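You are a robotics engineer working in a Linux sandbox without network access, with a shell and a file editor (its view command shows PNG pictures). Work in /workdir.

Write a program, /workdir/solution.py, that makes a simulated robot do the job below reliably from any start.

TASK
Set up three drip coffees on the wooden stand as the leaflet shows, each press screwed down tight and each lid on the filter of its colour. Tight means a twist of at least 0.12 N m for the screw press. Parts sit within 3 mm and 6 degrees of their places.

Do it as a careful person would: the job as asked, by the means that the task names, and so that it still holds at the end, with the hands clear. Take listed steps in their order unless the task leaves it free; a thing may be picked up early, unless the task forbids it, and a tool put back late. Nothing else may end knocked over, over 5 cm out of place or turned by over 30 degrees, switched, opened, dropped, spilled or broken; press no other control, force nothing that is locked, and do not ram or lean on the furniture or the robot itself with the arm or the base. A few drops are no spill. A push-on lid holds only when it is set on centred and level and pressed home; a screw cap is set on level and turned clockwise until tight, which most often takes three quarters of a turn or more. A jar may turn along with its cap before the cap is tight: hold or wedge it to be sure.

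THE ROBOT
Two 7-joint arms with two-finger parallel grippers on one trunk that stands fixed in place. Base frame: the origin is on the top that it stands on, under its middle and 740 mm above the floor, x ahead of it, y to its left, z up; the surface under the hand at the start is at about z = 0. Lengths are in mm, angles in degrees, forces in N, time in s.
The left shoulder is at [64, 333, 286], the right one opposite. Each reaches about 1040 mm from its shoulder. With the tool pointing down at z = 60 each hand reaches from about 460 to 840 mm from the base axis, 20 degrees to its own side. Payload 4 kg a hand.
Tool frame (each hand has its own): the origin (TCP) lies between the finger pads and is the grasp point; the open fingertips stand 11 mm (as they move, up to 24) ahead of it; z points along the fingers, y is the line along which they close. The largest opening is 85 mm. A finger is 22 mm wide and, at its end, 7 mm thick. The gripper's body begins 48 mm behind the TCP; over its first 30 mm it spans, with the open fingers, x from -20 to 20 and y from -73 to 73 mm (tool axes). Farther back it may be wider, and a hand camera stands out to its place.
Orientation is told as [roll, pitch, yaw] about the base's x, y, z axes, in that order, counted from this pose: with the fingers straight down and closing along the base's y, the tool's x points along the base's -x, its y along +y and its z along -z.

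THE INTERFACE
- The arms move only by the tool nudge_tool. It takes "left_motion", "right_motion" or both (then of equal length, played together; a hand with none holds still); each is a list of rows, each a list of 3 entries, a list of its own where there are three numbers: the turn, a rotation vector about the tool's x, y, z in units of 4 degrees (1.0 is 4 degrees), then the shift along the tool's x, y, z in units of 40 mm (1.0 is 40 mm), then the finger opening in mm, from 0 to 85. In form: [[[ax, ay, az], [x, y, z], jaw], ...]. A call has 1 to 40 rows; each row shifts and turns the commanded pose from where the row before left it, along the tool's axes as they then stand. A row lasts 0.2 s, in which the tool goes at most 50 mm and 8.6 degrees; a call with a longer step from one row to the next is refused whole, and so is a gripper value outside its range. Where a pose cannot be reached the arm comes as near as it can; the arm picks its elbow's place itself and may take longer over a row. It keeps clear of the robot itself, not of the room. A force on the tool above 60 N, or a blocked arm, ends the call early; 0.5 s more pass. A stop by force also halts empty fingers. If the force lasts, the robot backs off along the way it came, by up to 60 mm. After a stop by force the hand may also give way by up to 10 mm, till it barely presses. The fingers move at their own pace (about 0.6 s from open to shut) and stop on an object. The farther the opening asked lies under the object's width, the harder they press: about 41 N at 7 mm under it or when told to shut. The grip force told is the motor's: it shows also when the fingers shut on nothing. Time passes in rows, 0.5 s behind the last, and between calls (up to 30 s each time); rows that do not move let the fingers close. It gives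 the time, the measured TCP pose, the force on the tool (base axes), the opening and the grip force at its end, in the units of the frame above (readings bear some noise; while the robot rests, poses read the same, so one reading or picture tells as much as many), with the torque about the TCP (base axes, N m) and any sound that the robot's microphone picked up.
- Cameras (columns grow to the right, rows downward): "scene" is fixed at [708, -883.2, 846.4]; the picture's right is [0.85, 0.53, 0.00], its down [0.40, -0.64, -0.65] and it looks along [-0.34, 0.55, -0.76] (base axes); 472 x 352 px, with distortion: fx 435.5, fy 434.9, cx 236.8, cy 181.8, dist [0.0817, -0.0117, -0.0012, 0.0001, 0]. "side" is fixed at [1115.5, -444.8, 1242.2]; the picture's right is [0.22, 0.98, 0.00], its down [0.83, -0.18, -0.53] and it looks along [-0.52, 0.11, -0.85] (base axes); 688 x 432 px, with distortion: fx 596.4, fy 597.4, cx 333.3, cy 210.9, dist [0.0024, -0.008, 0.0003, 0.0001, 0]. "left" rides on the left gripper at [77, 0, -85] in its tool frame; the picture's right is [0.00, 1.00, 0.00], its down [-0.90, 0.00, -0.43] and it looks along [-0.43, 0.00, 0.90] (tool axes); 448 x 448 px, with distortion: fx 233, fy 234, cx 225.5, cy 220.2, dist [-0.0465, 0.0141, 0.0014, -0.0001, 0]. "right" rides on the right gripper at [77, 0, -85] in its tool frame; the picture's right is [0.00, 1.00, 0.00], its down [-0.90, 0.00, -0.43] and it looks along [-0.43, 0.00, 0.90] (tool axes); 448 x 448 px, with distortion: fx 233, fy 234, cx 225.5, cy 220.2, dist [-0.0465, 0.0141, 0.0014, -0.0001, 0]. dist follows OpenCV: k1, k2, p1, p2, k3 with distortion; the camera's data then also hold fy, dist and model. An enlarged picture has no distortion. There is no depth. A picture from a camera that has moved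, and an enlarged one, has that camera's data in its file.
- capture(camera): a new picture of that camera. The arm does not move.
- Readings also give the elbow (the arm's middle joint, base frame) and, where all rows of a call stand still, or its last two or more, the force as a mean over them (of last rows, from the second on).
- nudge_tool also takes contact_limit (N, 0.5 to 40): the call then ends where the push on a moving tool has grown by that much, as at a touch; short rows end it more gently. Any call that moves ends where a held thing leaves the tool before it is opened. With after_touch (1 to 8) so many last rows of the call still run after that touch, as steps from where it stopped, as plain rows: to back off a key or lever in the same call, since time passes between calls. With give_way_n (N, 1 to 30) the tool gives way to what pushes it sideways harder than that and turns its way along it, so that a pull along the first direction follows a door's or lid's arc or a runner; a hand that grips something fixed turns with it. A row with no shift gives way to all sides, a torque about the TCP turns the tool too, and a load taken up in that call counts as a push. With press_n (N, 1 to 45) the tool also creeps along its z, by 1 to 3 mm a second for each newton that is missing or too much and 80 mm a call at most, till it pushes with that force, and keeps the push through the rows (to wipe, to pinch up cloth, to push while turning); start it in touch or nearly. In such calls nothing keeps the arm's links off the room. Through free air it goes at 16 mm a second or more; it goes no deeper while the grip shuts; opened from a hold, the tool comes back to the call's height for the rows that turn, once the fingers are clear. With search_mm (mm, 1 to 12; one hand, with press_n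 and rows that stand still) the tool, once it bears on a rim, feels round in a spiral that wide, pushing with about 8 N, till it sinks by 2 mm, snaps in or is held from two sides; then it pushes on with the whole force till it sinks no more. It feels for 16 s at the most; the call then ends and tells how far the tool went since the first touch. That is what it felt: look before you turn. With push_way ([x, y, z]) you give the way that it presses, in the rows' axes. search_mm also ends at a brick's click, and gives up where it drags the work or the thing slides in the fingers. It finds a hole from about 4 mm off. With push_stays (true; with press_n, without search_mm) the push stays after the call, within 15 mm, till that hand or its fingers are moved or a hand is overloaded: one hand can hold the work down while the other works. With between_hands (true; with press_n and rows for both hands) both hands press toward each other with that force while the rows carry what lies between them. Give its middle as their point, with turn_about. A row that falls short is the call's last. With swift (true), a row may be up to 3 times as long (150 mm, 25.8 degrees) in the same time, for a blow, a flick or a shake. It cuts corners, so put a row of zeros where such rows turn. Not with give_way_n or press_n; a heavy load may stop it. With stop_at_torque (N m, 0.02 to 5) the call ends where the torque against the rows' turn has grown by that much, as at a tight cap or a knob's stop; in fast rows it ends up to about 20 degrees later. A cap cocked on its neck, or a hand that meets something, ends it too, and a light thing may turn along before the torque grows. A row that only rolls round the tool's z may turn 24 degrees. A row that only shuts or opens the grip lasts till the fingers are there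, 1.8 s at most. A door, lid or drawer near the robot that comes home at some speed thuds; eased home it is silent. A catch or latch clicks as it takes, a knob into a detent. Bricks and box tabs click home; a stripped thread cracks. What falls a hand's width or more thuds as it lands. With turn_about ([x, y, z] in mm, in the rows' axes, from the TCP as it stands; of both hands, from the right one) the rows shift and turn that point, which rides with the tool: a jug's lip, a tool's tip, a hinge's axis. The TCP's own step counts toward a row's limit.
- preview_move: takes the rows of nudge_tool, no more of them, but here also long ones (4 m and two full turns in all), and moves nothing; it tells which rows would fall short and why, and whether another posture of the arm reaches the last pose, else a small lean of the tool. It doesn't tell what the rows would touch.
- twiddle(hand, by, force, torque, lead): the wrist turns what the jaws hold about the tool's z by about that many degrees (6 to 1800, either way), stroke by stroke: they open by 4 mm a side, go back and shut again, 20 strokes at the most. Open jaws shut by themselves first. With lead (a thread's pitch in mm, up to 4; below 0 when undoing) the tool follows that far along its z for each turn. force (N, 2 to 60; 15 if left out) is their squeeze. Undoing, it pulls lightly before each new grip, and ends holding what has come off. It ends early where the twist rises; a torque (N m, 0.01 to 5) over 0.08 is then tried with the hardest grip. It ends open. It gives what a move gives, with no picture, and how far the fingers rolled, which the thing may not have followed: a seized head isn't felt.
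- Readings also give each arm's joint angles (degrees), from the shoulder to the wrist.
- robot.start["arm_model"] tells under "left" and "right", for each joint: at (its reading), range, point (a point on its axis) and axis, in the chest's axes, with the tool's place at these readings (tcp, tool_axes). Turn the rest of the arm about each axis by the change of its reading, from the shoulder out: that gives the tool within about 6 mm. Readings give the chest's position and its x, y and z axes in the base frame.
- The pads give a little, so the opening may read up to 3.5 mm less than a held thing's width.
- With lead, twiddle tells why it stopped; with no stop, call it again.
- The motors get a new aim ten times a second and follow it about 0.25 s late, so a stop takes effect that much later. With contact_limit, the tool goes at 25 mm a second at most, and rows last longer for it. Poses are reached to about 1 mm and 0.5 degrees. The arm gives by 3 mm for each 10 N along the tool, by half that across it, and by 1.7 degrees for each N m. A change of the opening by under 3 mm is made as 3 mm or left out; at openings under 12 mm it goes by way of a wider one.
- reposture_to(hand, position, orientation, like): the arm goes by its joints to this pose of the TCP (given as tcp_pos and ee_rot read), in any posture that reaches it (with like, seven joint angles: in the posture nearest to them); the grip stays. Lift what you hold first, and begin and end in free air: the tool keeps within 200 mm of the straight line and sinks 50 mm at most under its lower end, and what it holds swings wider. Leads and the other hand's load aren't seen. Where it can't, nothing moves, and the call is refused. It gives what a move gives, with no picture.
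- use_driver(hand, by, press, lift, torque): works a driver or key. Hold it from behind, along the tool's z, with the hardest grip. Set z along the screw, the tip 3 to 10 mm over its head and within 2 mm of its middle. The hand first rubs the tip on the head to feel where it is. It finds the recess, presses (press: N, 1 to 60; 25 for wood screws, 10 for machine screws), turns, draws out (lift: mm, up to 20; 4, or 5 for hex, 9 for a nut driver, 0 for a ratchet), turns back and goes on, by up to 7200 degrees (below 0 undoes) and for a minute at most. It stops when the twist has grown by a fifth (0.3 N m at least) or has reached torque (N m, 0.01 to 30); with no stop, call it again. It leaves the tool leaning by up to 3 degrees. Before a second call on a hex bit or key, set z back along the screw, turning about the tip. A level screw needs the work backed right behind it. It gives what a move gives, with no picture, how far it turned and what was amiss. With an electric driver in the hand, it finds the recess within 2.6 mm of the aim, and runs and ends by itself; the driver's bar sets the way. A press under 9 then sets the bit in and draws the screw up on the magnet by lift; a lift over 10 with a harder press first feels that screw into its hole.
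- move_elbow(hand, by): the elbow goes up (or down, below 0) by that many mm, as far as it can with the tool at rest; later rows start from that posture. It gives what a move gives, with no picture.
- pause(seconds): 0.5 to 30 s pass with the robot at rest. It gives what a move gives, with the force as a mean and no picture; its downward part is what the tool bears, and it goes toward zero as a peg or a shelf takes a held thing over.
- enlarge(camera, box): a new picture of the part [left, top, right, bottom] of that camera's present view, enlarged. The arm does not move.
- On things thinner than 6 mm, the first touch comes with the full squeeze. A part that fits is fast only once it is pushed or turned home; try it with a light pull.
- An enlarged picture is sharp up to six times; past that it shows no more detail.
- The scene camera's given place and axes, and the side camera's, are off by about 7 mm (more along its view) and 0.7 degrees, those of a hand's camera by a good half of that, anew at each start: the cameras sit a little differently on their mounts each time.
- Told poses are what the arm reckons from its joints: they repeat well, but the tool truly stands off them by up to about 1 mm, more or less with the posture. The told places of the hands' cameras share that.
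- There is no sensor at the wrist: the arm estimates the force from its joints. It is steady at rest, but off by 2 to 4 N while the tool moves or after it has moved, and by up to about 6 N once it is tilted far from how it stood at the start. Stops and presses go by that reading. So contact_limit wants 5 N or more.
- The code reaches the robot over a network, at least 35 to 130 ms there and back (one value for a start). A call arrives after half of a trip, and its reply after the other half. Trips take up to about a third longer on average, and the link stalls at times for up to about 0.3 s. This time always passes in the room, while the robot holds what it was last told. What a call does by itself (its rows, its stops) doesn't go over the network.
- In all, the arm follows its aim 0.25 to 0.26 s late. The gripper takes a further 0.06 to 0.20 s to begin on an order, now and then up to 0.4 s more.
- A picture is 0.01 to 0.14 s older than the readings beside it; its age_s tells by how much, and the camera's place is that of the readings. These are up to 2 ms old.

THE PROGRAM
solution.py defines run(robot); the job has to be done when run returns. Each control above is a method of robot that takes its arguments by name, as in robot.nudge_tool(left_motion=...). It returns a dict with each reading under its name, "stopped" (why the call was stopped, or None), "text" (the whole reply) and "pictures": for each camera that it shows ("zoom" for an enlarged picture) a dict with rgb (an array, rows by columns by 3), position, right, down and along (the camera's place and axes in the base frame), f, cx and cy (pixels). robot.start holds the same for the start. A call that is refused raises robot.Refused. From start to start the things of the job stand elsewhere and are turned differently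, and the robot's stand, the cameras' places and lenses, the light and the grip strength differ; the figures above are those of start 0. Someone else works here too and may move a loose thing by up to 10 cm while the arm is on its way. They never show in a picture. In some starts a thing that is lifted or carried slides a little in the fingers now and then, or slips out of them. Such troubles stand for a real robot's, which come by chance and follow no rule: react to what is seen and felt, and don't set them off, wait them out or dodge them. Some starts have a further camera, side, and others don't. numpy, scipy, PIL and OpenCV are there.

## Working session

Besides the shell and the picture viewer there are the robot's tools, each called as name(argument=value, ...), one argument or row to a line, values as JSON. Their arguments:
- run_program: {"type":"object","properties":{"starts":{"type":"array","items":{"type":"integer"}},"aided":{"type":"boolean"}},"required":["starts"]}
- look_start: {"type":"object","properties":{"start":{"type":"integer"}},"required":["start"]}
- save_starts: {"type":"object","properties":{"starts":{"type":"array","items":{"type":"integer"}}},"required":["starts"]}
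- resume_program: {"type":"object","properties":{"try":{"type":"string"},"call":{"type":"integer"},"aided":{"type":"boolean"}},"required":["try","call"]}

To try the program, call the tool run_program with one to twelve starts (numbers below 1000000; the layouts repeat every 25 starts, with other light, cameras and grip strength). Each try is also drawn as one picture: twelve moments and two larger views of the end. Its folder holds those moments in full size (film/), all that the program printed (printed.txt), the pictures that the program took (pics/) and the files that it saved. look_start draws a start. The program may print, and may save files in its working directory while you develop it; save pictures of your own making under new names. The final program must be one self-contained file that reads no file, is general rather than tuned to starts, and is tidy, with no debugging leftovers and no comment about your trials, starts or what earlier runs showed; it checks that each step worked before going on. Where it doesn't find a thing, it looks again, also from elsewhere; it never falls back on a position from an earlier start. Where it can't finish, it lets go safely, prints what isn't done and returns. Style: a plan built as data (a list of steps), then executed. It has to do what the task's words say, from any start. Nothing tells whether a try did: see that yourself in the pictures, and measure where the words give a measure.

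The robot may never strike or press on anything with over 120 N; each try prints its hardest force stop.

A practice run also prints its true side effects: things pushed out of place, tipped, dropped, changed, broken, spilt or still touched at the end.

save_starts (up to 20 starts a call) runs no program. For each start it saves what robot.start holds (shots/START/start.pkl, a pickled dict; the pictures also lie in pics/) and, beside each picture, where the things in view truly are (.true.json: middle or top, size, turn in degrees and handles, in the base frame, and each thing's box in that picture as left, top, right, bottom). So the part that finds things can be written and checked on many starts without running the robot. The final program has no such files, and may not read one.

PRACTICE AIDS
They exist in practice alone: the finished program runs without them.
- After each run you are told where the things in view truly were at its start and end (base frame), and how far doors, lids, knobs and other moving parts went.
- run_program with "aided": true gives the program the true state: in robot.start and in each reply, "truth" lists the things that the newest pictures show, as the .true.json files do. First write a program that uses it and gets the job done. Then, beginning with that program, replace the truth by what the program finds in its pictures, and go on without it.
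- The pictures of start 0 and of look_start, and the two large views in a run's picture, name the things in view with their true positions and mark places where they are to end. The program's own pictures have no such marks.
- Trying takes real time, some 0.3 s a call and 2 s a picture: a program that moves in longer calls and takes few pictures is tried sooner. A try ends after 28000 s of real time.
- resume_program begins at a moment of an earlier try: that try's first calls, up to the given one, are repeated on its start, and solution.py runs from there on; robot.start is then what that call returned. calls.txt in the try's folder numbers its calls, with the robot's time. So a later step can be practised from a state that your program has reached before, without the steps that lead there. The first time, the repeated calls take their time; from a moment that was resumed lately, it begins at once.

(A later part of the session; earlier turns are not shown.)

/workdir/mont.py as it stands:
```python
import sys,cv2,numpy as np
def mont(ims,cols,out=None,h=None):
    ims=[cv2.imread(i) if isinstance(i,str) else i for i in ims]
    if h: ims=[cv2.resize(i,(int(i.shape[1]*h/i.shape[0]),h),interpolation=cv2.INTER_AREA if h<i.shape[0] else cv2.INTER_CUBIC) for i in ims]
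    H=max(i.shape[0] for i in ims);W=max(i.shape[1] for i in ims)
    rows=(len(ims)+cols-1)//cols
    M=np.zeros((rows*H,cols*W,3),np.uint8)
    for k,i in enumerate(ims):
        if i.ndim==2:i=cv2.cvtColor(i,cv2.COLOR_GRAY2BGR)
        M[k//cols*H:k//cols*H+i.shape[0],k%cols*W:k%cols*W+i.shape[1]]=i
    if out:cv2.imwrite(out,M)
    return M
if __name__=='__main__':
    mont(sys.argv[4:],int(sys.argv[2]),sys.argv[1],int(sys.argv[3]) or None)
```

View /workdir/tmp/a.png

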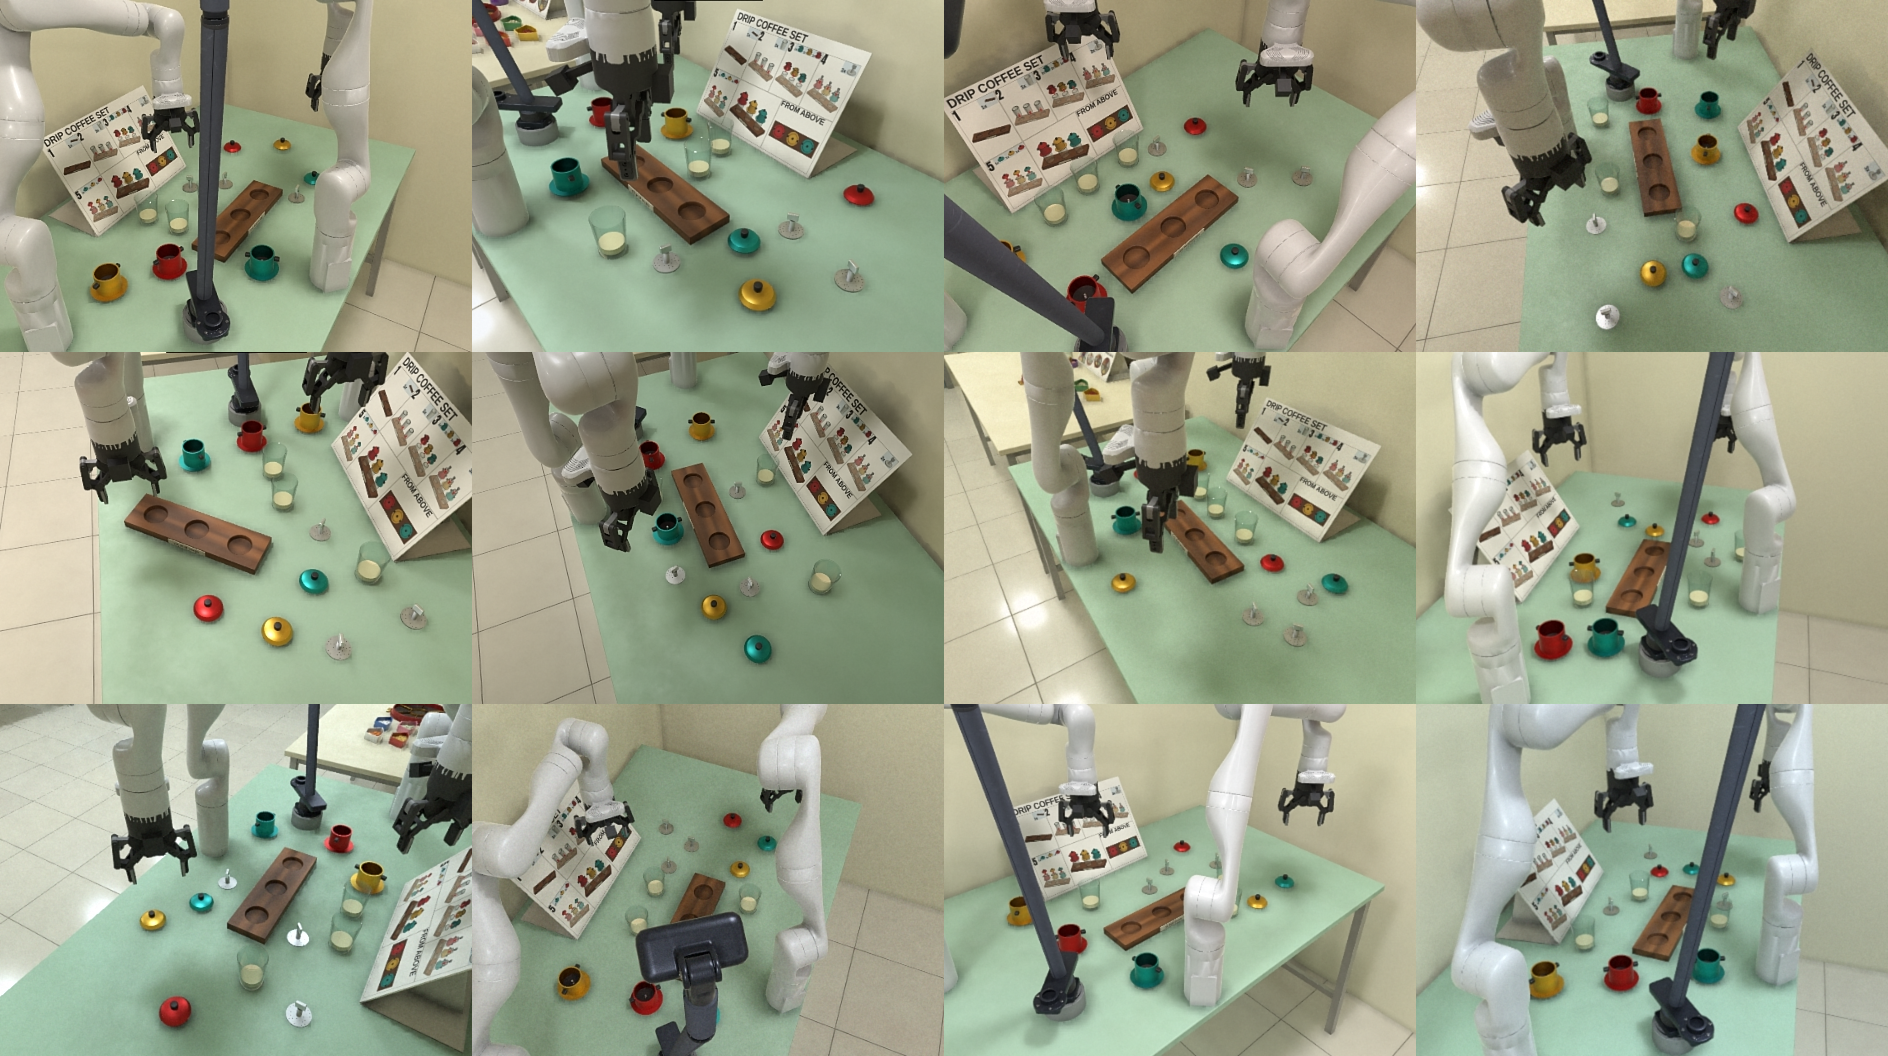

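```bash
cd /workdir; python3 mont.py tmp/a.png 3 0 $(for i in 1 2 3 4 5 6 7 8 9 10 11 12; do echo shots/$i/pics/000_side.png; done)
cat > solution.py <<'E'
import numpy as np, cv2
def proj(p,X):
    d=np.array(X)-p['position']; z=d@p['along']
    return np.stack([p['cx']+p['f']*(d@p['right'])/z,p['cy']+p['f']*(d@p['down'])/z],-1)
def run(robot):
    for box in ([230,0,400,180],[235,20,325,90],[300,30,400,110],[225,75,315,150],[280,100,370,180]):
        r=robot.enlarge(camera='scene',box=box)
E
```

```text
(no output)
```

View /workdir/tmp/a.png

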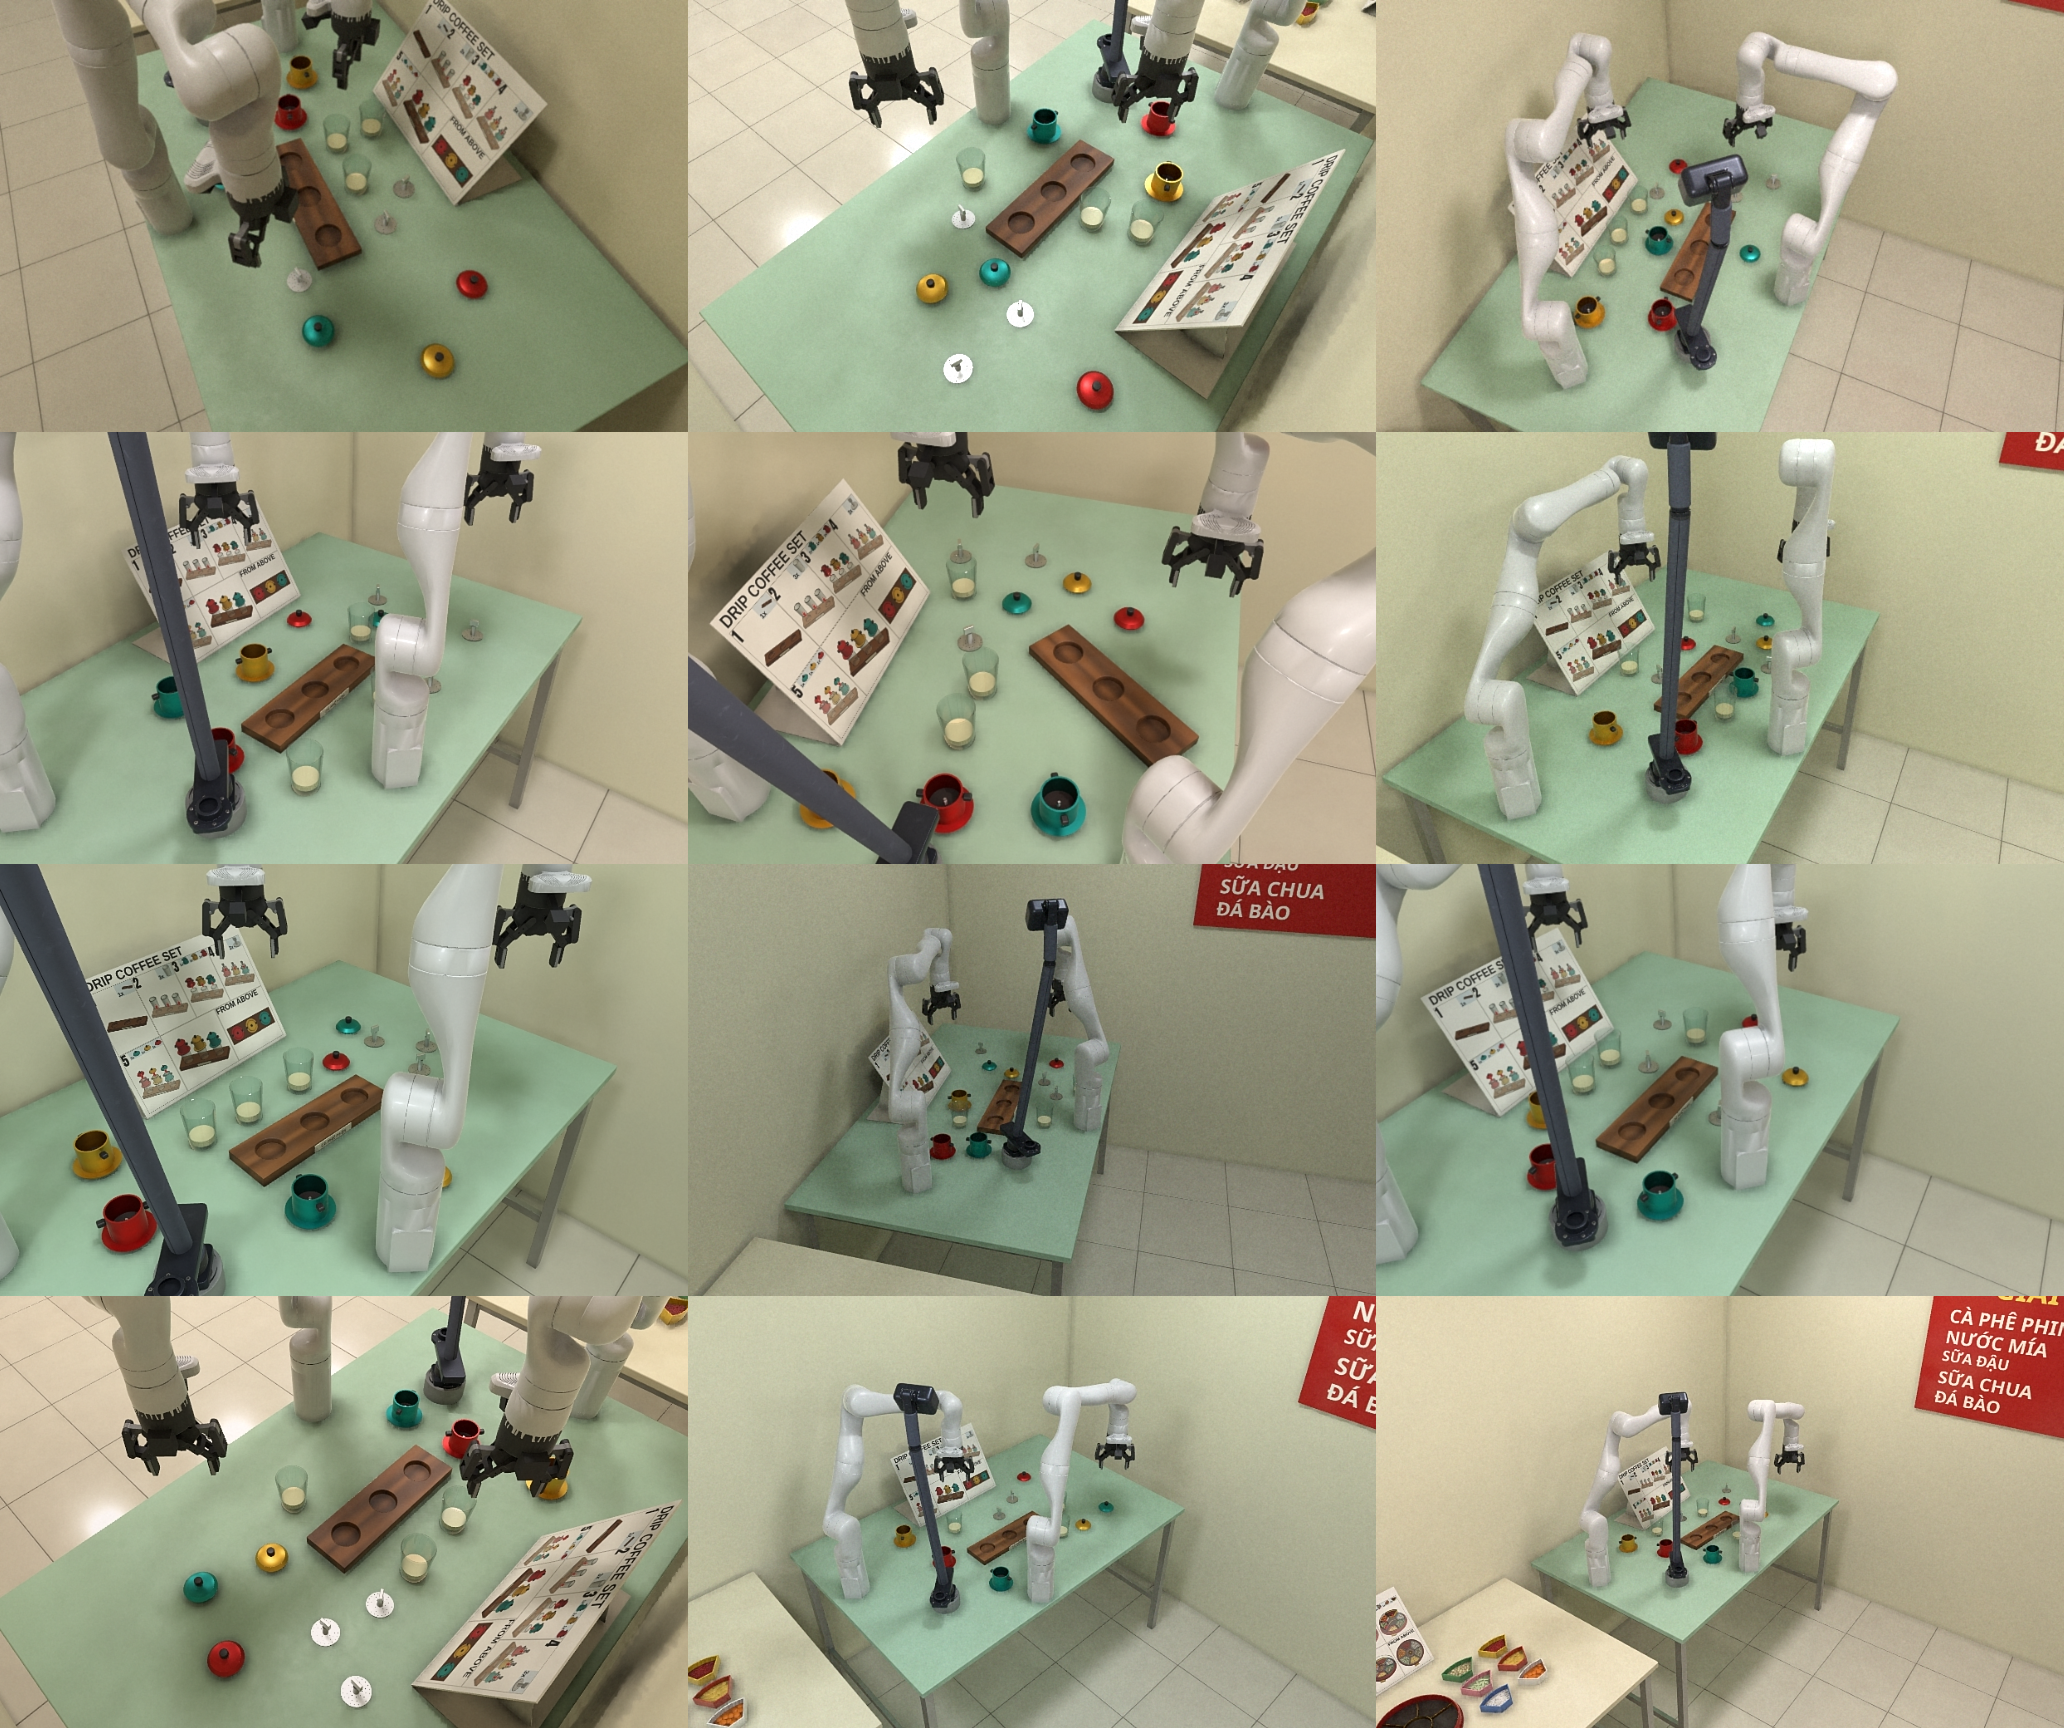

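run_program(
  starts=[2],
  aided=true,
)

```text
start 2: the program ran to its end; ended at 0 s after 5 calls; force stops 0; side effects: none; picture: runs/003_start2/film.png
truly, at the start (base frame, mm): coffee stand middle [360.0, -206.0, 11.0], turned -45.0 degrees; milk glass middle [439.0, -130.0, 43.0], turned -134.0 degrees; red drip filter middle [150.0, 98.0, 30.0], turned 29.0 degrees; red filter lid middle [800.0, -186.0, 17.0], turned 61.0 degrees; milk glass middle [483.0, -29.0, 43.0], turned 123.0 degrees; gold drip filter middle [359.0, 57.0, 30.0], turned -19.0 degrees; gold filter lid middle [578.0, -478.0, 17.0], turned -93.0 degrees; milk glass middle [300.0, -389.0, 43.0], turned -118.0 degrees; teal drip filter middle [151.0, -203.0, 30.0], turned 128.0 degrees; teal filter lid middle [552.0, -350.0, 17.0], turned 128.0 degrees; screw press middle [409.0, -414.0, 23.0], turned 31.0 degrees; screw press middle [647.0, -305.0, 23.0], turned -13.0 degrees; screw press middle [742.0, -426.0, 23.0], turned 116.0 degrees; leaflet middle [615.0, 87.0, 133.0], turned -45.0 degrees
truly, at the end (base frame, mm): coffee stand middle [360.0, -206.0, 11.0], turned -45.0 degrees; milk glass middle [439.0, -130.0, 43.0], turned -134.0 degrees; red drip filter middle [150.0, 98.0, 30.0], turned 29.0 degrees; red filter lid middle [800.0, -186.0, 17.0], turned 61.0 degrees; milk glass middle [483.0, -29.0, 43.0], turned 123.0 degrees; gold drip filter middle [359.0, 57.0, 30.0], turned -19.0 degrees; gold filter lid middle [578.0, -478.0, 17.0], turned -93.0 degrees; milk glass middle [300.0, -389.0, 43.0], turned -118.0 degrees; teal drip filter middle [151.0, -203.0, 30.0], turned 128.0 degrees; teal filter lid middle [552.0, -350.0, 17.0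], turned 128.0 degrees; screw press middle [409.0, -414.0, 23.0], turned 31.0 degrees; screw press middle [647.0, -305.0, 23.0], turned -13.0 degrees; screw press middle [742.0, -426.0, 23.0], turned 116.0 degrees; leaflet middle [615.0, 87.0, 133.0], turned -45.0 degrees
```

```bash
cd /workdir; python3 mont.py tmp/a.png 3 500 runs/003_start2/pics/00[1-5]_zoom.png runs/002_start0/pics/003_zoom.png
```

```text
(no output)
```

View /workdir/tmp/a.png

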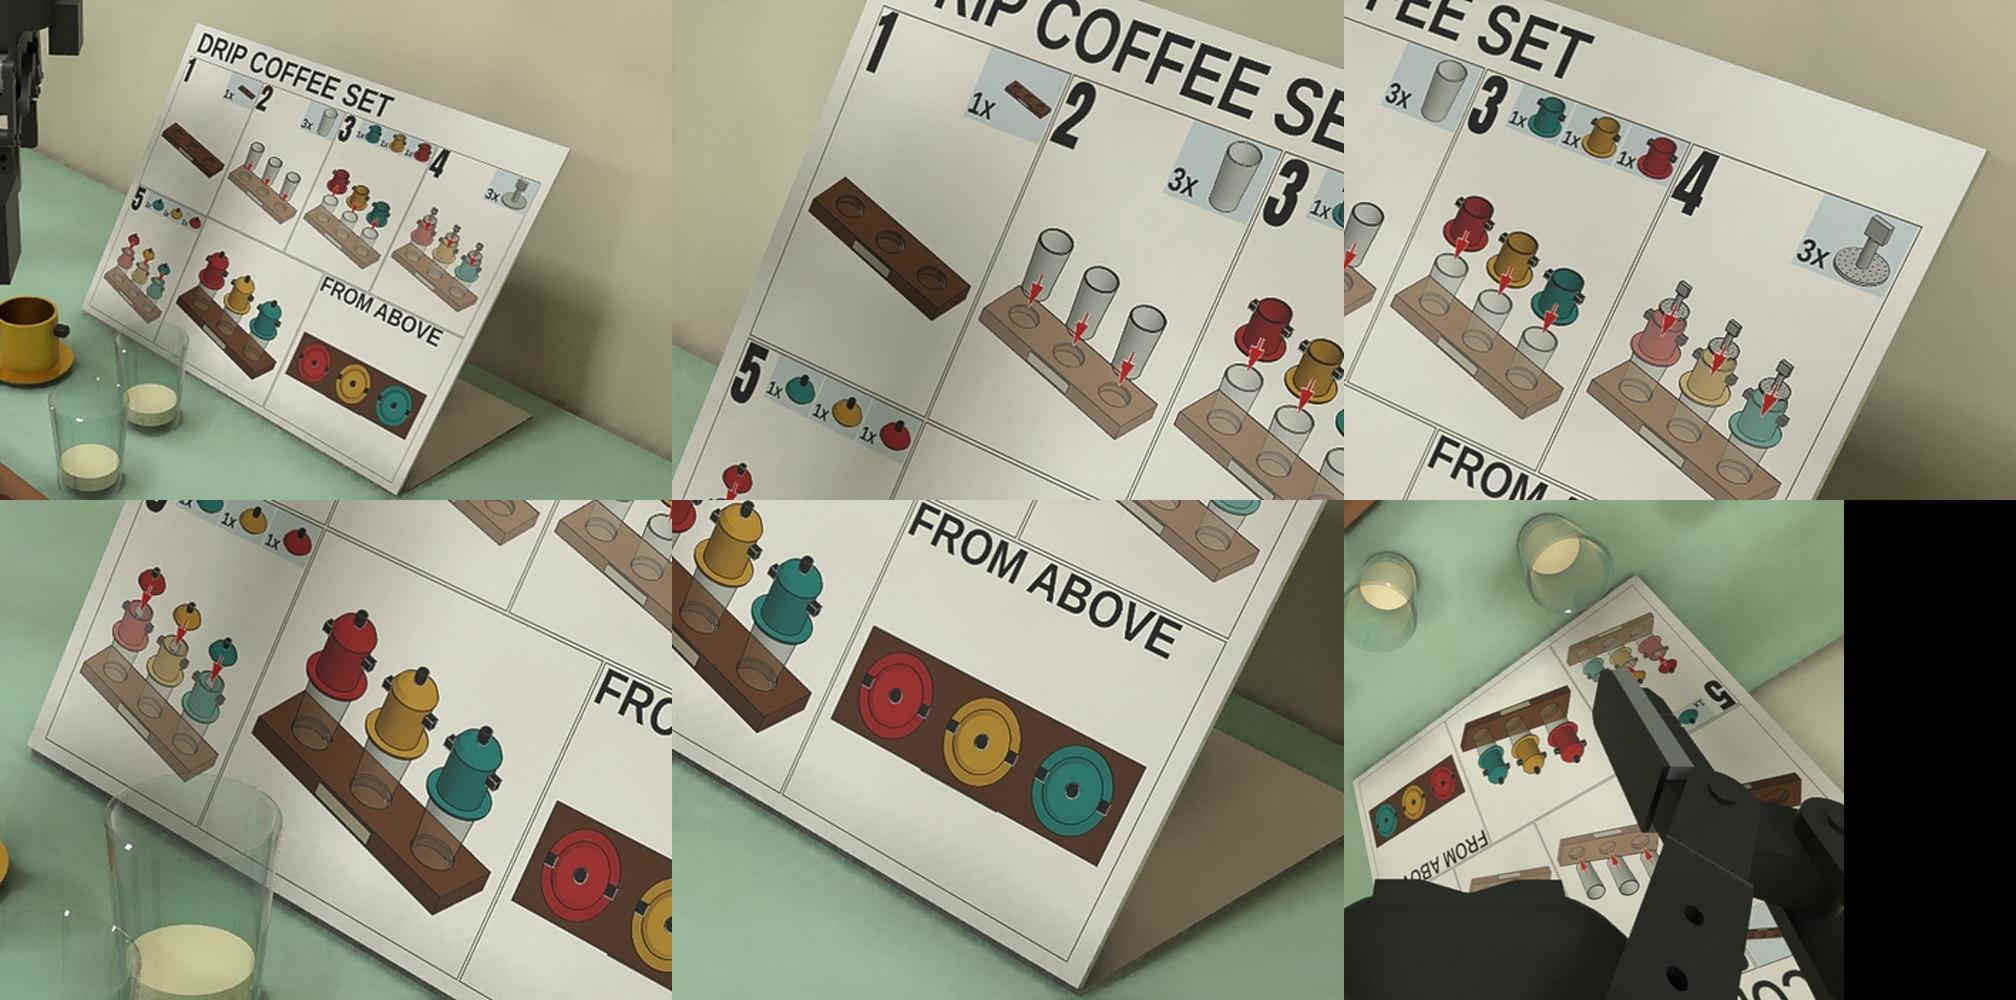

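```bash
cd /workdir; cat > base.py <<'E'
import numpy as np, cv2, time, pickle
from scipy.spatial.transform import Rotation as Rot
DOWN=np.diag([-1.,1,-1])
def rpy(a): return Rot.from_euler('xyz',a,degrees=True).as_matrix()@DOWN
def unrpy(R): return Rot.from_matrix(R@DOWN).as_euler('xyz',degrees=True)
def proj(p,X):
    d=np.array(X)-p['position']; z=d@p['along']
    x=(d@p['right'])/z;y=(d@p['down'])/z
    if 'dist' in p:
        k1,k2,p1,p2,_=p['dist'];r=x*x+y*y;g=1+k1*r+k2*r*r
        x,y=x*g+2*p1*x*y+p2*(r+2*x*x),y*g+p1*(r+2*y*y)+2*p2*x*y
    return np.stack([p['cx']+p['f']*x,p['cy']+p.get('fy',p['f'])*y],-1)
class B:
    def __init__(s,robot):
        s.r=robot;s.last=robot.start;s.jaw={'left':85,'right':85};s.log=[]
    def pose(s,h): return np.array(s.last[h+'_tcp_pos']),rpy(s.last[h+'_ee_rot'])
    def rows(s,h,pts,step=45,ang=8,jaw=None):
        p,R=s.pose(h);rows=[]
        for q,Q in pts:
            q=np.array(q,float)
            w=Rot.from_matrix(R.T@Q).as_rotvec()
            n=max(1,int(np.ceil(max(np.linalg.norm(q-p)/step,np.degrees(np.linalg.norm(w))/ang))))
            d=(q-p)/n
            for i in range(n):
                rows.append([list(np.degrees(w/n)/4),list(R.T@d/40),s.jaw[h]])
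                R=R@Rot.from_rotvec(w/n).as_matrix()
            p=q
        return rows
    def do(s,name,**kw):
        t=time.time();r=getattr(s.r,name)(**kw)
        if 'left_tcp_pos' in r:s.last=r
        return r
    def show(s,h,tag=''):
        r=s.last
        print(tag,'t',r['t'],h,'pos',r[h+'_tcp_pos'],'rot',r[h+'_ee_rot'],'F',r[h+'_ft_force'],'T',r[h+'_wrist_torque'],'w',r[h+'_width'],r[h+'_finger_force'],'q',r[h+'_joint angles'],'stop',r['stopped'],{k:v for k,v in r.items() if not k.startswith(('left','right','chest')) and k not in('t','text','stopped','pictures','truth','arm_model')},list(r.get('pictures',{})))
    def go(s,h,*pts,step=45,ang=8,**kw):
        rows=s.rows(h,pts,step,ang)
        for i in range(0,len(rows),40):
            r=s.do('nudge_tool',**{h+'_motion':rows[i:i+40]},**kw)
        s.show(h,'go');return r
    def grip(s,h,w):
        s.jaw[h]=w
        r=s.do('nudge_tool',**{h+'_motion':[[[0,0,0],[0,0,0],w]]});s.show(h,'grip');return r
    def cap(s,h,tag=''):
        r=s.do('capture',camera=h);p=r['pictures'][h];s.log.append((tag,h,p,s.pose(h) if h in s.jaw else None,r.get('truth')));return p
    def zoom(s,h,X,rad,tag=''):
        if h in s.jaw:
            t,R=s.pose(h);al=R@np.array([-.4287,0,.9034]);c=dict(position=t+R@[77,0,-85],right=R[:,1],along=al,down=np.cross(al,R[:,1]),f=233,cx=225.5,cy=220.2,dist=[-.0465,.014,0,0,0])
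        else:c=s.r.start['pictures'][h]
        u=proj(c,X);k=rad*c['f']/((np.array(X)-c['position'])@c['along'])
        r=s.do('enlarge',camera=h,box=[float(v) for v in(u[0]-k,u[1]-k,u[0]+k,u[1]+k)]);p=r['pictures']['zoom'];s.log.append((tag,h,p,s.pose(h) if h in s.jaw else None,r.get('truth')));return p
    def save(s): pickle.dump(s.log,open('log.pkl','wb'))
E
cat > exp.py <<'E'
def run(robot):
    b=B(robot);h='right'
    T=robot.start['truth']
    r=b.go(h,([400,-450,300],rpy([0,0,90])),([400,-450,300],rpy([0,0,160])))
    print(r['text'],r.keys())
    r=robot.capture(camera='right');print(r['text'],r.keys())
    r=robot.preview_move(right_motion=[[[0,0,0],[10,0,0],85]]);print(r)
    r=robot.preview_move(right_motion=[[[0,0,0],[1,0,0],85]]);print(r)
    for nm,X,rad in (('press',[409,-414,23],40),('lid',[552,-350,17],45),('glass',[439,-130,43],65)):
        X=np.array(X,float)
        for yaw in (100,200):
            b.go(h,([X[0],X[1],200],rpy([0,0,yaw])),([X[0],X[1],X[2]*2+40],rpy([0,0,yaw])))
            b.zoom(h,X,rad,nm)
        b.go(h,([X[0],X[1],200],rpy([0,0,yaw])))
    b.go(h,([360,-206,150],rpy([0,0,225])));b.cap(h,'stand');b.zoom(h,[360,-206,22],55,'slot')
    b.go(h,([360,-206,150],rpy([0,0,135])),([360,-206,150],rpy([0,0,45])));b.cap(h,'stand');b.zoom(h,[360,-206,22],70,'slot')
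    b.go(h,([400,-450,300],rpy([0,0,90])))
    h='left';X=np.array([359,57,30.])
    for yaw in (10,70):
        b.go(h,([359,57,250],rpy([0,0,yaw])),([359,57,120],rpy([0,0,yaw])))
        b.zoom(h,X,60,'filter')
    for X,rad in (([409,-414,23],30),([552,-350,17],35),([300,-389,43],55),([151,-203,30],50)):
        b.zoom('scene',X,rad)
    b.save()
E
cat base.py exp.py > solution.py
```

```text
(no output)
```

run_program(
  starts=[2],
  aided=true,
)

```text
start 2: the program ran to its end; ended at 44 s after 34 calls; force stops 0; side effects: none; picture: runs/004_start2/film.png
truly, at the start (base frame, mm): coffee stand middle [360.0, -206.0, 11.0], turned -45.0 degrees; milk glass middle [439.0, -130.0, 43.0], turned -134.0 degrees; red drip filter middle [150.0, 98.0, 30.0], turned 29.0 degrees; red filter lid middle [800.0, -186.0, 17.0], turned 61.0 degrees; milk glass middle [483.0, -29.0, 43.0], turned 123.0 degrees; gold drip filter middle [359.0, 57.0, 30.0], turned -19.0 degrees; gold filter lid middle [578.0, -478.0, 17.0], turned -93.0 degrees; milk glass middle [300.0, -389.0, 43.0], turned -118.0 degrees; teal drip filter middle [151.0, -203.0, 30.0], turned 128.0 degrees; teal filter lid middle [552.0, -350.0, 17.0], turned 128.0 degrees; screw press middle [409.0, -414.0, 23.0], turned 31.0 degrees; screw press middle [647.0, -305.0, 23.0], turned -13.0 degrees; screw press middle [742.0, -426.0, 23.0], turned 116.0 degrees; leaflet middle [615.0, 87.0, 133.0], turned -45.0 degrees
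truly, at the end (base frame, mm): coffee stand middle [360.0, -206.0, 11.0], turned -45.0 degrees; milk glass middle [439.0, -130.0, 43.0], turned -134.0 degrees; red drip filter middle [150.0, 98.0, 30.0], turned 29.0 degrees; red filter lid middle [800.0, -186.0, 17.0], turned 61.0 degrees; milk glass middle [483.0, -29.0, 43.0], turned 123.0 degrees; gold drip filter middle [359.0, 57.0, 30.0], turned -19.0 degrees; gold filter lid middle [578.0, -478.0, 17.0], turned -93.0 degrees; milk glass middle [300.0, -389.0, 43.0], turned -118.0 degrees; teal drip filter middle [151.0, -203.0, 30.0], turned 128.0 degrees; teal filter lid middle [552.0, -350.0, 17.0], turned 128.0 degrees; screw press middle [409.0, -414.0, 23.0], turned 31.0 degrees; screw press middle [647.0, -305.0, 23.0], turned -13.0 degrees; screw press middle [742.0, -426.0, 23.0], turned 116.0 degrees; leaflet middle [615.0, 87.0, 133.0], turned -45.0 degrees

go t 7.7 right pos [409.4, -413.2, 86.2] rot [0.1, -0.3, 99.9] F [1.1, 0.9, -0.4] T [-0.24, -0.03, 0.05] w 85.3 0.1 q [2.2, 27.8, 21.4, 121.0, -17.9, 34.5, -48.1] stop None {} []
go t 11.5 right pos [409.3, -414.6, 86.4] rot [0.2, 0.1, -159.9] F [1.2, 1.8, 2.3] T [-0.13, 0.08, -0.12] w 85.3 0.1 q [-13.5, 26.8, 0.3, 120.8, 0.0, 32.2, 33.8] stop None {} []
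go t 12.7 right pos [408.4, -414.1, 200.5] rot [-0.2, 0.1, -159.9] F [0.6, 1.8, -0.1] T [-0.31, -0.04, -0.14] w 85.3 0.0 q [-13.9, 14.3, 0.1, 111.5, -0.2, 54.3, 34.2] stop None {} []
go t 16.4 right pos [552.2, -350.4, 72.5] rot [0.3, 0.0, 99.8] F [1.1, 0.3, 0.4] T [-0.14, 0.2, -0.08] w 85.3 0.0 q [9.2, 41.2, 18.6, 95.4, -16.7, 46.5, -63.5] stop None {} []
go t 20.2 right pos [552.4, -350.7, 74.5] rot [0.2, 0.3, -160.0] F [1.3, -0.1, 0.8] T [0.03, 0.11, 0.02] w 85.3 0.1 q [-5.9, 40.3, -5.3, 95.2, 5.0, 44.4, 18.3] stop None {} []
go t 21.4 right pos [551.5, -349.6, 200.4] rot [0.1, 0.0, -160.0] F [0.6, 0.2, 1.5] T [0.0, -0.15, -0.15] w 85.3 0.0 q [-6.4, 30.3, -6.3, 86.3, 3.7, 63.6, 19.3] stop None {} []
go t 25.0 right pos [439.0, -130.1, 125.9] rot [0.2, -0.2, 100.1] F [1.9, 1.5, 0.8] T [-0.16, 0.23, 0.1] w 85.3 0.1 q [36.0, 29.0, 12.1, 105.6, -8.3, 46.4, -99.5] stop None {} []
go t 28.6 right pos [438.3, -130.8, 125.6] rot [-0.2, 0.0, -160.1] F [1.9, 1.6, 0.6] T [-0.22, 0.26, -0.05] w 85.3 0.1 q [19.6, 29.4, -11.2, 105.3, 7.4, 46.0, -14.6] stop None {} []
go t 29.7 right pos [439.8, -129.4, 200.9] rot [0.1, 0.0, -160.1] F [1.2, 0.0, -1.1] T [0.05, 0.15, -0.13] w 85.3 0.1 q [19.0, 23.3, -12.1, 98.5, 5.7, 58.8, -13.3] stop None {} []
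go t 31.1 right pos [359.8, -206.3, 149.6] rot [0.2, -0.1, -134.9] F [2.5, 0.4, 0.6] T [0.06, 0.35, -0.01] w 85.3 0.1 q [8.2, 16.6, -17.5, 121.6, 7.7, 42.8, 14.5] stop None {} []
go t 36.5 right pos [360.1, -206.3, 149.9] rot [0.2, -0.1, 45.1] F [-0.4, 0.7, 0.0] T [0.04, -0.17, -0.01] w 85.3 0.1 q [40.0, 15.8, 22.0, 122.6, -8.9, 43.0, -147.1] stop None {} []
go t 38.8 right pos [399.3, -450.3, 300.3] rot [0.0, 0.0, 89.8] F [1.8, 1.6, 0.5] T [-0.14, 0.27, -0.04] w 85.3 0.1 q [-26.2, 8.4, -7.5, 98.8, 1.1, 72.9, -71.8] stop None {} []
go t 40.5 left pos [359.2, 57.1, 120.0] rot [0.1, 0.1, 9.9] F [-0.5, 1.9, -0.4] T [-0.34, -0.29, 0.05] w 85.3 0.1 q [38.0, 27.4, -5.7, 109.9, 3.8, 43.0, 124.2] stop None {} []
go t 43.3 left pos [359.3, 56.6, 119.9] rot [-0.1, 0.0, 70.1] F [-0.1, 0.8, 0.4] T [-0.1, -0.34, 0.05] w 85.3 0.2 q [46.8, 27.0, 6.3, 110.4, -4.2, 42.7, 71.8] stop None {} []
```

```bash
cd /workdir; d=$(ls -d runs/* | tail -1); ls $d $d/pics | tr '\n' ' '; cat $d/printed.txt | cut -c1-700; head -20 $d/calls.txt
```

```text
runs/004_start2: calls.txt film film.png log.pkl pics printed.txt solution.py  runs/004_start2/pics: 000_left.json 000_left.png 000_right.json 000_right.png 000_scene.json 000_scene.png 000_side.json 000_side.png 002_right.json 002_right.png 007_zoom.json 007_zoom.png 009_zoom.json 009_zoom.png 013_zoom.json 013_zoom.png 016_zoom.json 016_zoom.png 019_zoom.json 019_zoom.png 022_zoom.json 022_zoom.png 025_right.json 025_right.png 026_zoom.json 026_zoom.png 029_right.json 029_right.png 030_zoom.json 030_zoom.png 033_zoom.json 033_zoom.png 036_zoom.json 036_zoom.png 037_zoom.json 037_zoom.png 038_zoom.json 038_zoom.png 039_zoom.json 039_zoom.png 040_zoom.json 040_zoom.png go t 4.8 right pos [399.4, -450.5, 300.1] rot [0.0, 0.1, 160.0] F [1.2, 0.2, 1.0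] T [0.1, 0.18, -0.01] w 85.3 0.0 q [-1.2, 8.0, 21.5, 99.7, -3.1, 72.8, 3.4] stop None {} []
t: 4.8
left_tcp_pos: [373.8, -39.8, 251.4]
left_ee_rot: [0.0, 0.0, 0.0]
left_ft_force: [0.1, 0.1, 0.0]
left_wrist_torque: [0.01, 0.01, 0.0]
left_width: 85.3
left_finger_force: 0.1
left_joint angles: [43.4, 27.0, -9.5, 82.1, 4.5, 71.3, 126.6]
left_elbow: [202.0, 203.0, 661.0]
right_tcp_pos: [399.4, -450.5, 300.1]
right_ee_rot: [0.0, 0.1, 160.0]
right_ft_force: [1.2, 0.2, 1.0]
right_wrist_torque: [0.1, 0.18, -0.01]
right_width: 85.3
right_finger_force: 0.0
right_joint angles: [-1.2, 8.0, 21.5, 99.7, -3.1, 72.8, 3.4]
right_elbow: [121.0, -337.0, 702.1]
right joints allow a turn about the tool's z of: [180.0, -170.0]
chest position: [0.0, 0.1, 285.8]
chest axes: [[1.0, 0.0, 0.0], [0.0, 1.0, 0.0], [0.0, 0.0, 1.0]] dict_keys(['stopped', 'text', 't', 'left_tcp_pos', 'left_ee_rot', 'left_ft_force', 'left_wrist_torque', 'left_width', 'left_finger_force', 'left_joint angles', 'left_elbow', 'right_tcp_pos', 'right_ee_rot', 'right_ft_force', 'right_wrist_torque', 'right_width', 'right_finger_force', 'right_joint angles', 'right_elbow', "right joints allow a turn about the tool's z of", 'chest position', 'chest axes', 'truth', 'pictures'])
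taken dict_keys(['stopped', 'text', 'taken', 'truth', 'pictures'])
{'stopped': None, 'text': 'right hand would fall short: row 1 (row 1: joint 4, 6 at its end (1 is at the shoulder); short by 100.0 mm and 0.0 degrees; no clear posture reaches the last pose from here; it does with the tool turned by [-10.0, -28.0, 0.0] degrees about the base axes)', 'right hand would fall short': 'row 1 (row 1: joint 4, 6 at its end (1 is at the shoulder); short by 100.0 mm and 0.0 degrees; no clear posture reaches the last pose from here; it does with the tool turned by [-10.0, -28.0, 0.0] degrees about the base axes)', 'truth': [{'name': 'coffee stand', 'centre': [360.0, -206.0, 11.0], 'size': [350.0, 106.0, 22.0], 'yaw': -45.0, 'tilt': 0, 'foot_top_z': [0.0, 22.0]}, {'nam
{'stopped': None, 'text': 'every row is in reach', 'every row is in reach': '', 'truth': [{'name': 'coffee stand', 'centre': [360.0, -206.0, 11.0], 'size': [350.0, 106.0, 22.0], 'yaw': -45.0, 'tilt': 0, 'foot_top_z': [0.0, 22.0]}, {'name': 'milk glass', 'centre': [439.0, -130.0, 43.0], 'size': [66.0, 64.0, 85.0], 'yaw': -134.0, 'tilt': 0, 'foot_top_z': [0.0, 85.0]}, {'name': 'red drip filter', 'centre': [150.0, 98.0, 30.0], 'size': [88.0, 88.0, 60.0], 'yaw': 29.0, 'tilt': 0, 'foot_top_z': [0.0, 60.0]}, {'name': 'red filter lid', 'centre': [800.0, -186.0, 17.0], 'size': [65.0, 63.0, 34.0], 'yaw': 61.0, 'tilt': 0, 'foot_top_z': [0.0, 34.0], 'handles': [[800.0, -186.0, 28.0]]}, {'name': 'milk g
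go t 7.7 right pos [409.4, -413.2, 86.2] rot [0.1, -0.3, 99.9] F [1.1, 0.9, -0.4] T [-0.24, -0.03, 0.05] w 85.3 0.1 q [2.2, 27.8, 21.4, 121.0, -17.9, 34.5, -48.1] stop None {} []
go t 11.5 right pos [409.3, -414.6, 86.4] rot [0.2, 0.1, -159.9] F [1.2, 1.8, 2.3] T [-0.13, 0.08, -0.12] w 85.3 0.1 q [-13.5, 26.8, 0.3, 120.8, 0.0, 32.2, 33.8] stop None {} []
go t 12.7 right pos [408.4, -414.1, 200.5] rot [-0.2, 0.1, -159.9] F [0.6, 1.8, -0.1] T [-0.31, -0.04, -0.14] w 85.3 0.0 q [-13.9, 14.3, 0.1, 111.5, -0.2, 54.3, 34.2] stop None {} []
go t 16.4 right pos [552.2, -350.4, 72.5] rot [0.3, 0.0, 99.8] F [1.1, 0.3, 0.4] T [-0.14, 0.2, -0.08] w 85.3 0.0 q [9.2, 41.2, 18.6, 95.4, -16.7, 46.5, -63.5] stop None {} []
go t 20.2 right pos [552.4, -350.7, 74.5] rot [0.2, 0.3, -160.0] F [1.3, -0.1, 0.8] T [0.03, 0.11, 0.02] w 85.3 0.1 q [-5.9, 40.3, -5.3, 95.2, 5.0, 44.4, 18.3] stop None {} []
go t 21.4 right pos [551.5, -349.6, 200.4] rot [0.1, 0.0, -160.0] F [0.6, 0.2, 1.5] T [0.0, -0.15, -0.15] w 85.3 0.0 q [-6.4, 30.3, -6.3, 86.3, 3.7, 63.6, 19.3] stop None {} []
go t 25.0 right pos [439.0, -130.1, 125.9] rot [0.2, -0.2, 100.1] F [1.9, 1.5, 0.8] T [-0.16, 0.23, 0.1] w 85.3 0.1 q [36.0, 29.0, 12.1, 105.6, -8.3, 46.4, -99.5] stop None {} []
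go t 28.6 right pos [438.3, -130.8, 125.6] rot [-0.2, 0.0, -160.1] F [1.9, 1.6, 0.6] T [-0.22, 0.26, -0.05] w 85.3 0.1 q [19.6, 29.4, -11.2, 105.3, 7.4, 46.0, -14.6] stop None {} []
go t 29.7 right pos [439.8, -129.4, 200.9] rot [0.1, 0.0, -160.1] F [1.2, 0.0, -1.1] T [0.05, 0.15, -0.13] w 85.3 0.1 q [19.0, 23.3, -12.1, 98.5, 5.7, 58.8, -13.3] stop None {} []
go t 31.1 right pos [359.8, -206.3, 149.6] rot [0.2, -0.1, -134.9] F [2.5, 0.4, 0.6] T [0.06, 0.35, -0.01] w 85.3 0.1 q [8.2, 16.6, -17.5, 121.6, 7.7, 42.8, 14.5] stop None {} []
go t 36.5 right pos [360.1, -206.3, 149.9] rot [0.2, -0.1, 45.1] F [-0.4, 0.7, 0.0] T [0.04, -0.17, -0.01] w 85.3 0.1 q [40.0, 15.8, 22.0, 122.6, -8.9, 43.0, -147.1] stop None {} []
go t 38.8 right pos [399.3, -450.3, 300.3] rot [0.0, 0.0, 89.8] F [1.8, 1.6, 0.5] T [-0.14, 0.27, -0.04] w 85.3 0.1 q [-26.2, 8.4, -7.5, 98.8, 1.1, 72.9, -71.8] stop None {} []
go t 40.5 left pos [359.2, 57.1, 120.0] rot [0.1, 0.1, 9.9] F [-0.5, 1.9, -0.4] T [-0.34, -0.29, 0.05] w 85.3 0.1 q [38.0, 27.4, -5.7, 109.9, 3.8, 43.0, 124.2] stop None {} []
go t 43.3 left pos [359.3, 56.6, 119.9] rot [-0.1, 0.0, 70.1] F [-0.1, 0.8, 0.4] T [-0.1, -0.34, 0.05] w 85.3 0.2 q [46.8, 27.0, 6.3, 110.4, -4.2, 42.7, 71.8] stop None {} []
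1 4.8 s nudge_tool
2 4.8 s capture
3 4.9 s preview_move
4 4.9 s preview_move
5 7.7 s nudge_tool
6 7.7 s enlarge
7 11.5 s nudge_tool
8 11.5 s enlarge
9 12.7 s nudge_tool
10 16.4 s nudge_tool
11 16.5 s enlarge
12 20.2 s nudge_tool
13 20.3 s enlarge
14 21.4 s nudge_tool
15 25.0 s nudge_tool
16 25.1 s enlarge
17 28.6 s nudge_tool
18 28.6 s enlarge
19 29.7 s nudge_tool
20 31.1 s nudge_tool
```

```bash
cd /workdir; d=runs/004_start2/pics; python3 mont.py tmp/a.png 4 448 $d/{007,009,013,016,019,022}_zoom.png $d/025_right.png $d/026_zoom.png $d/029_right.png $d/{030,033,036,037,038,039,040}_zoom.png
```

```text
(no output)
```

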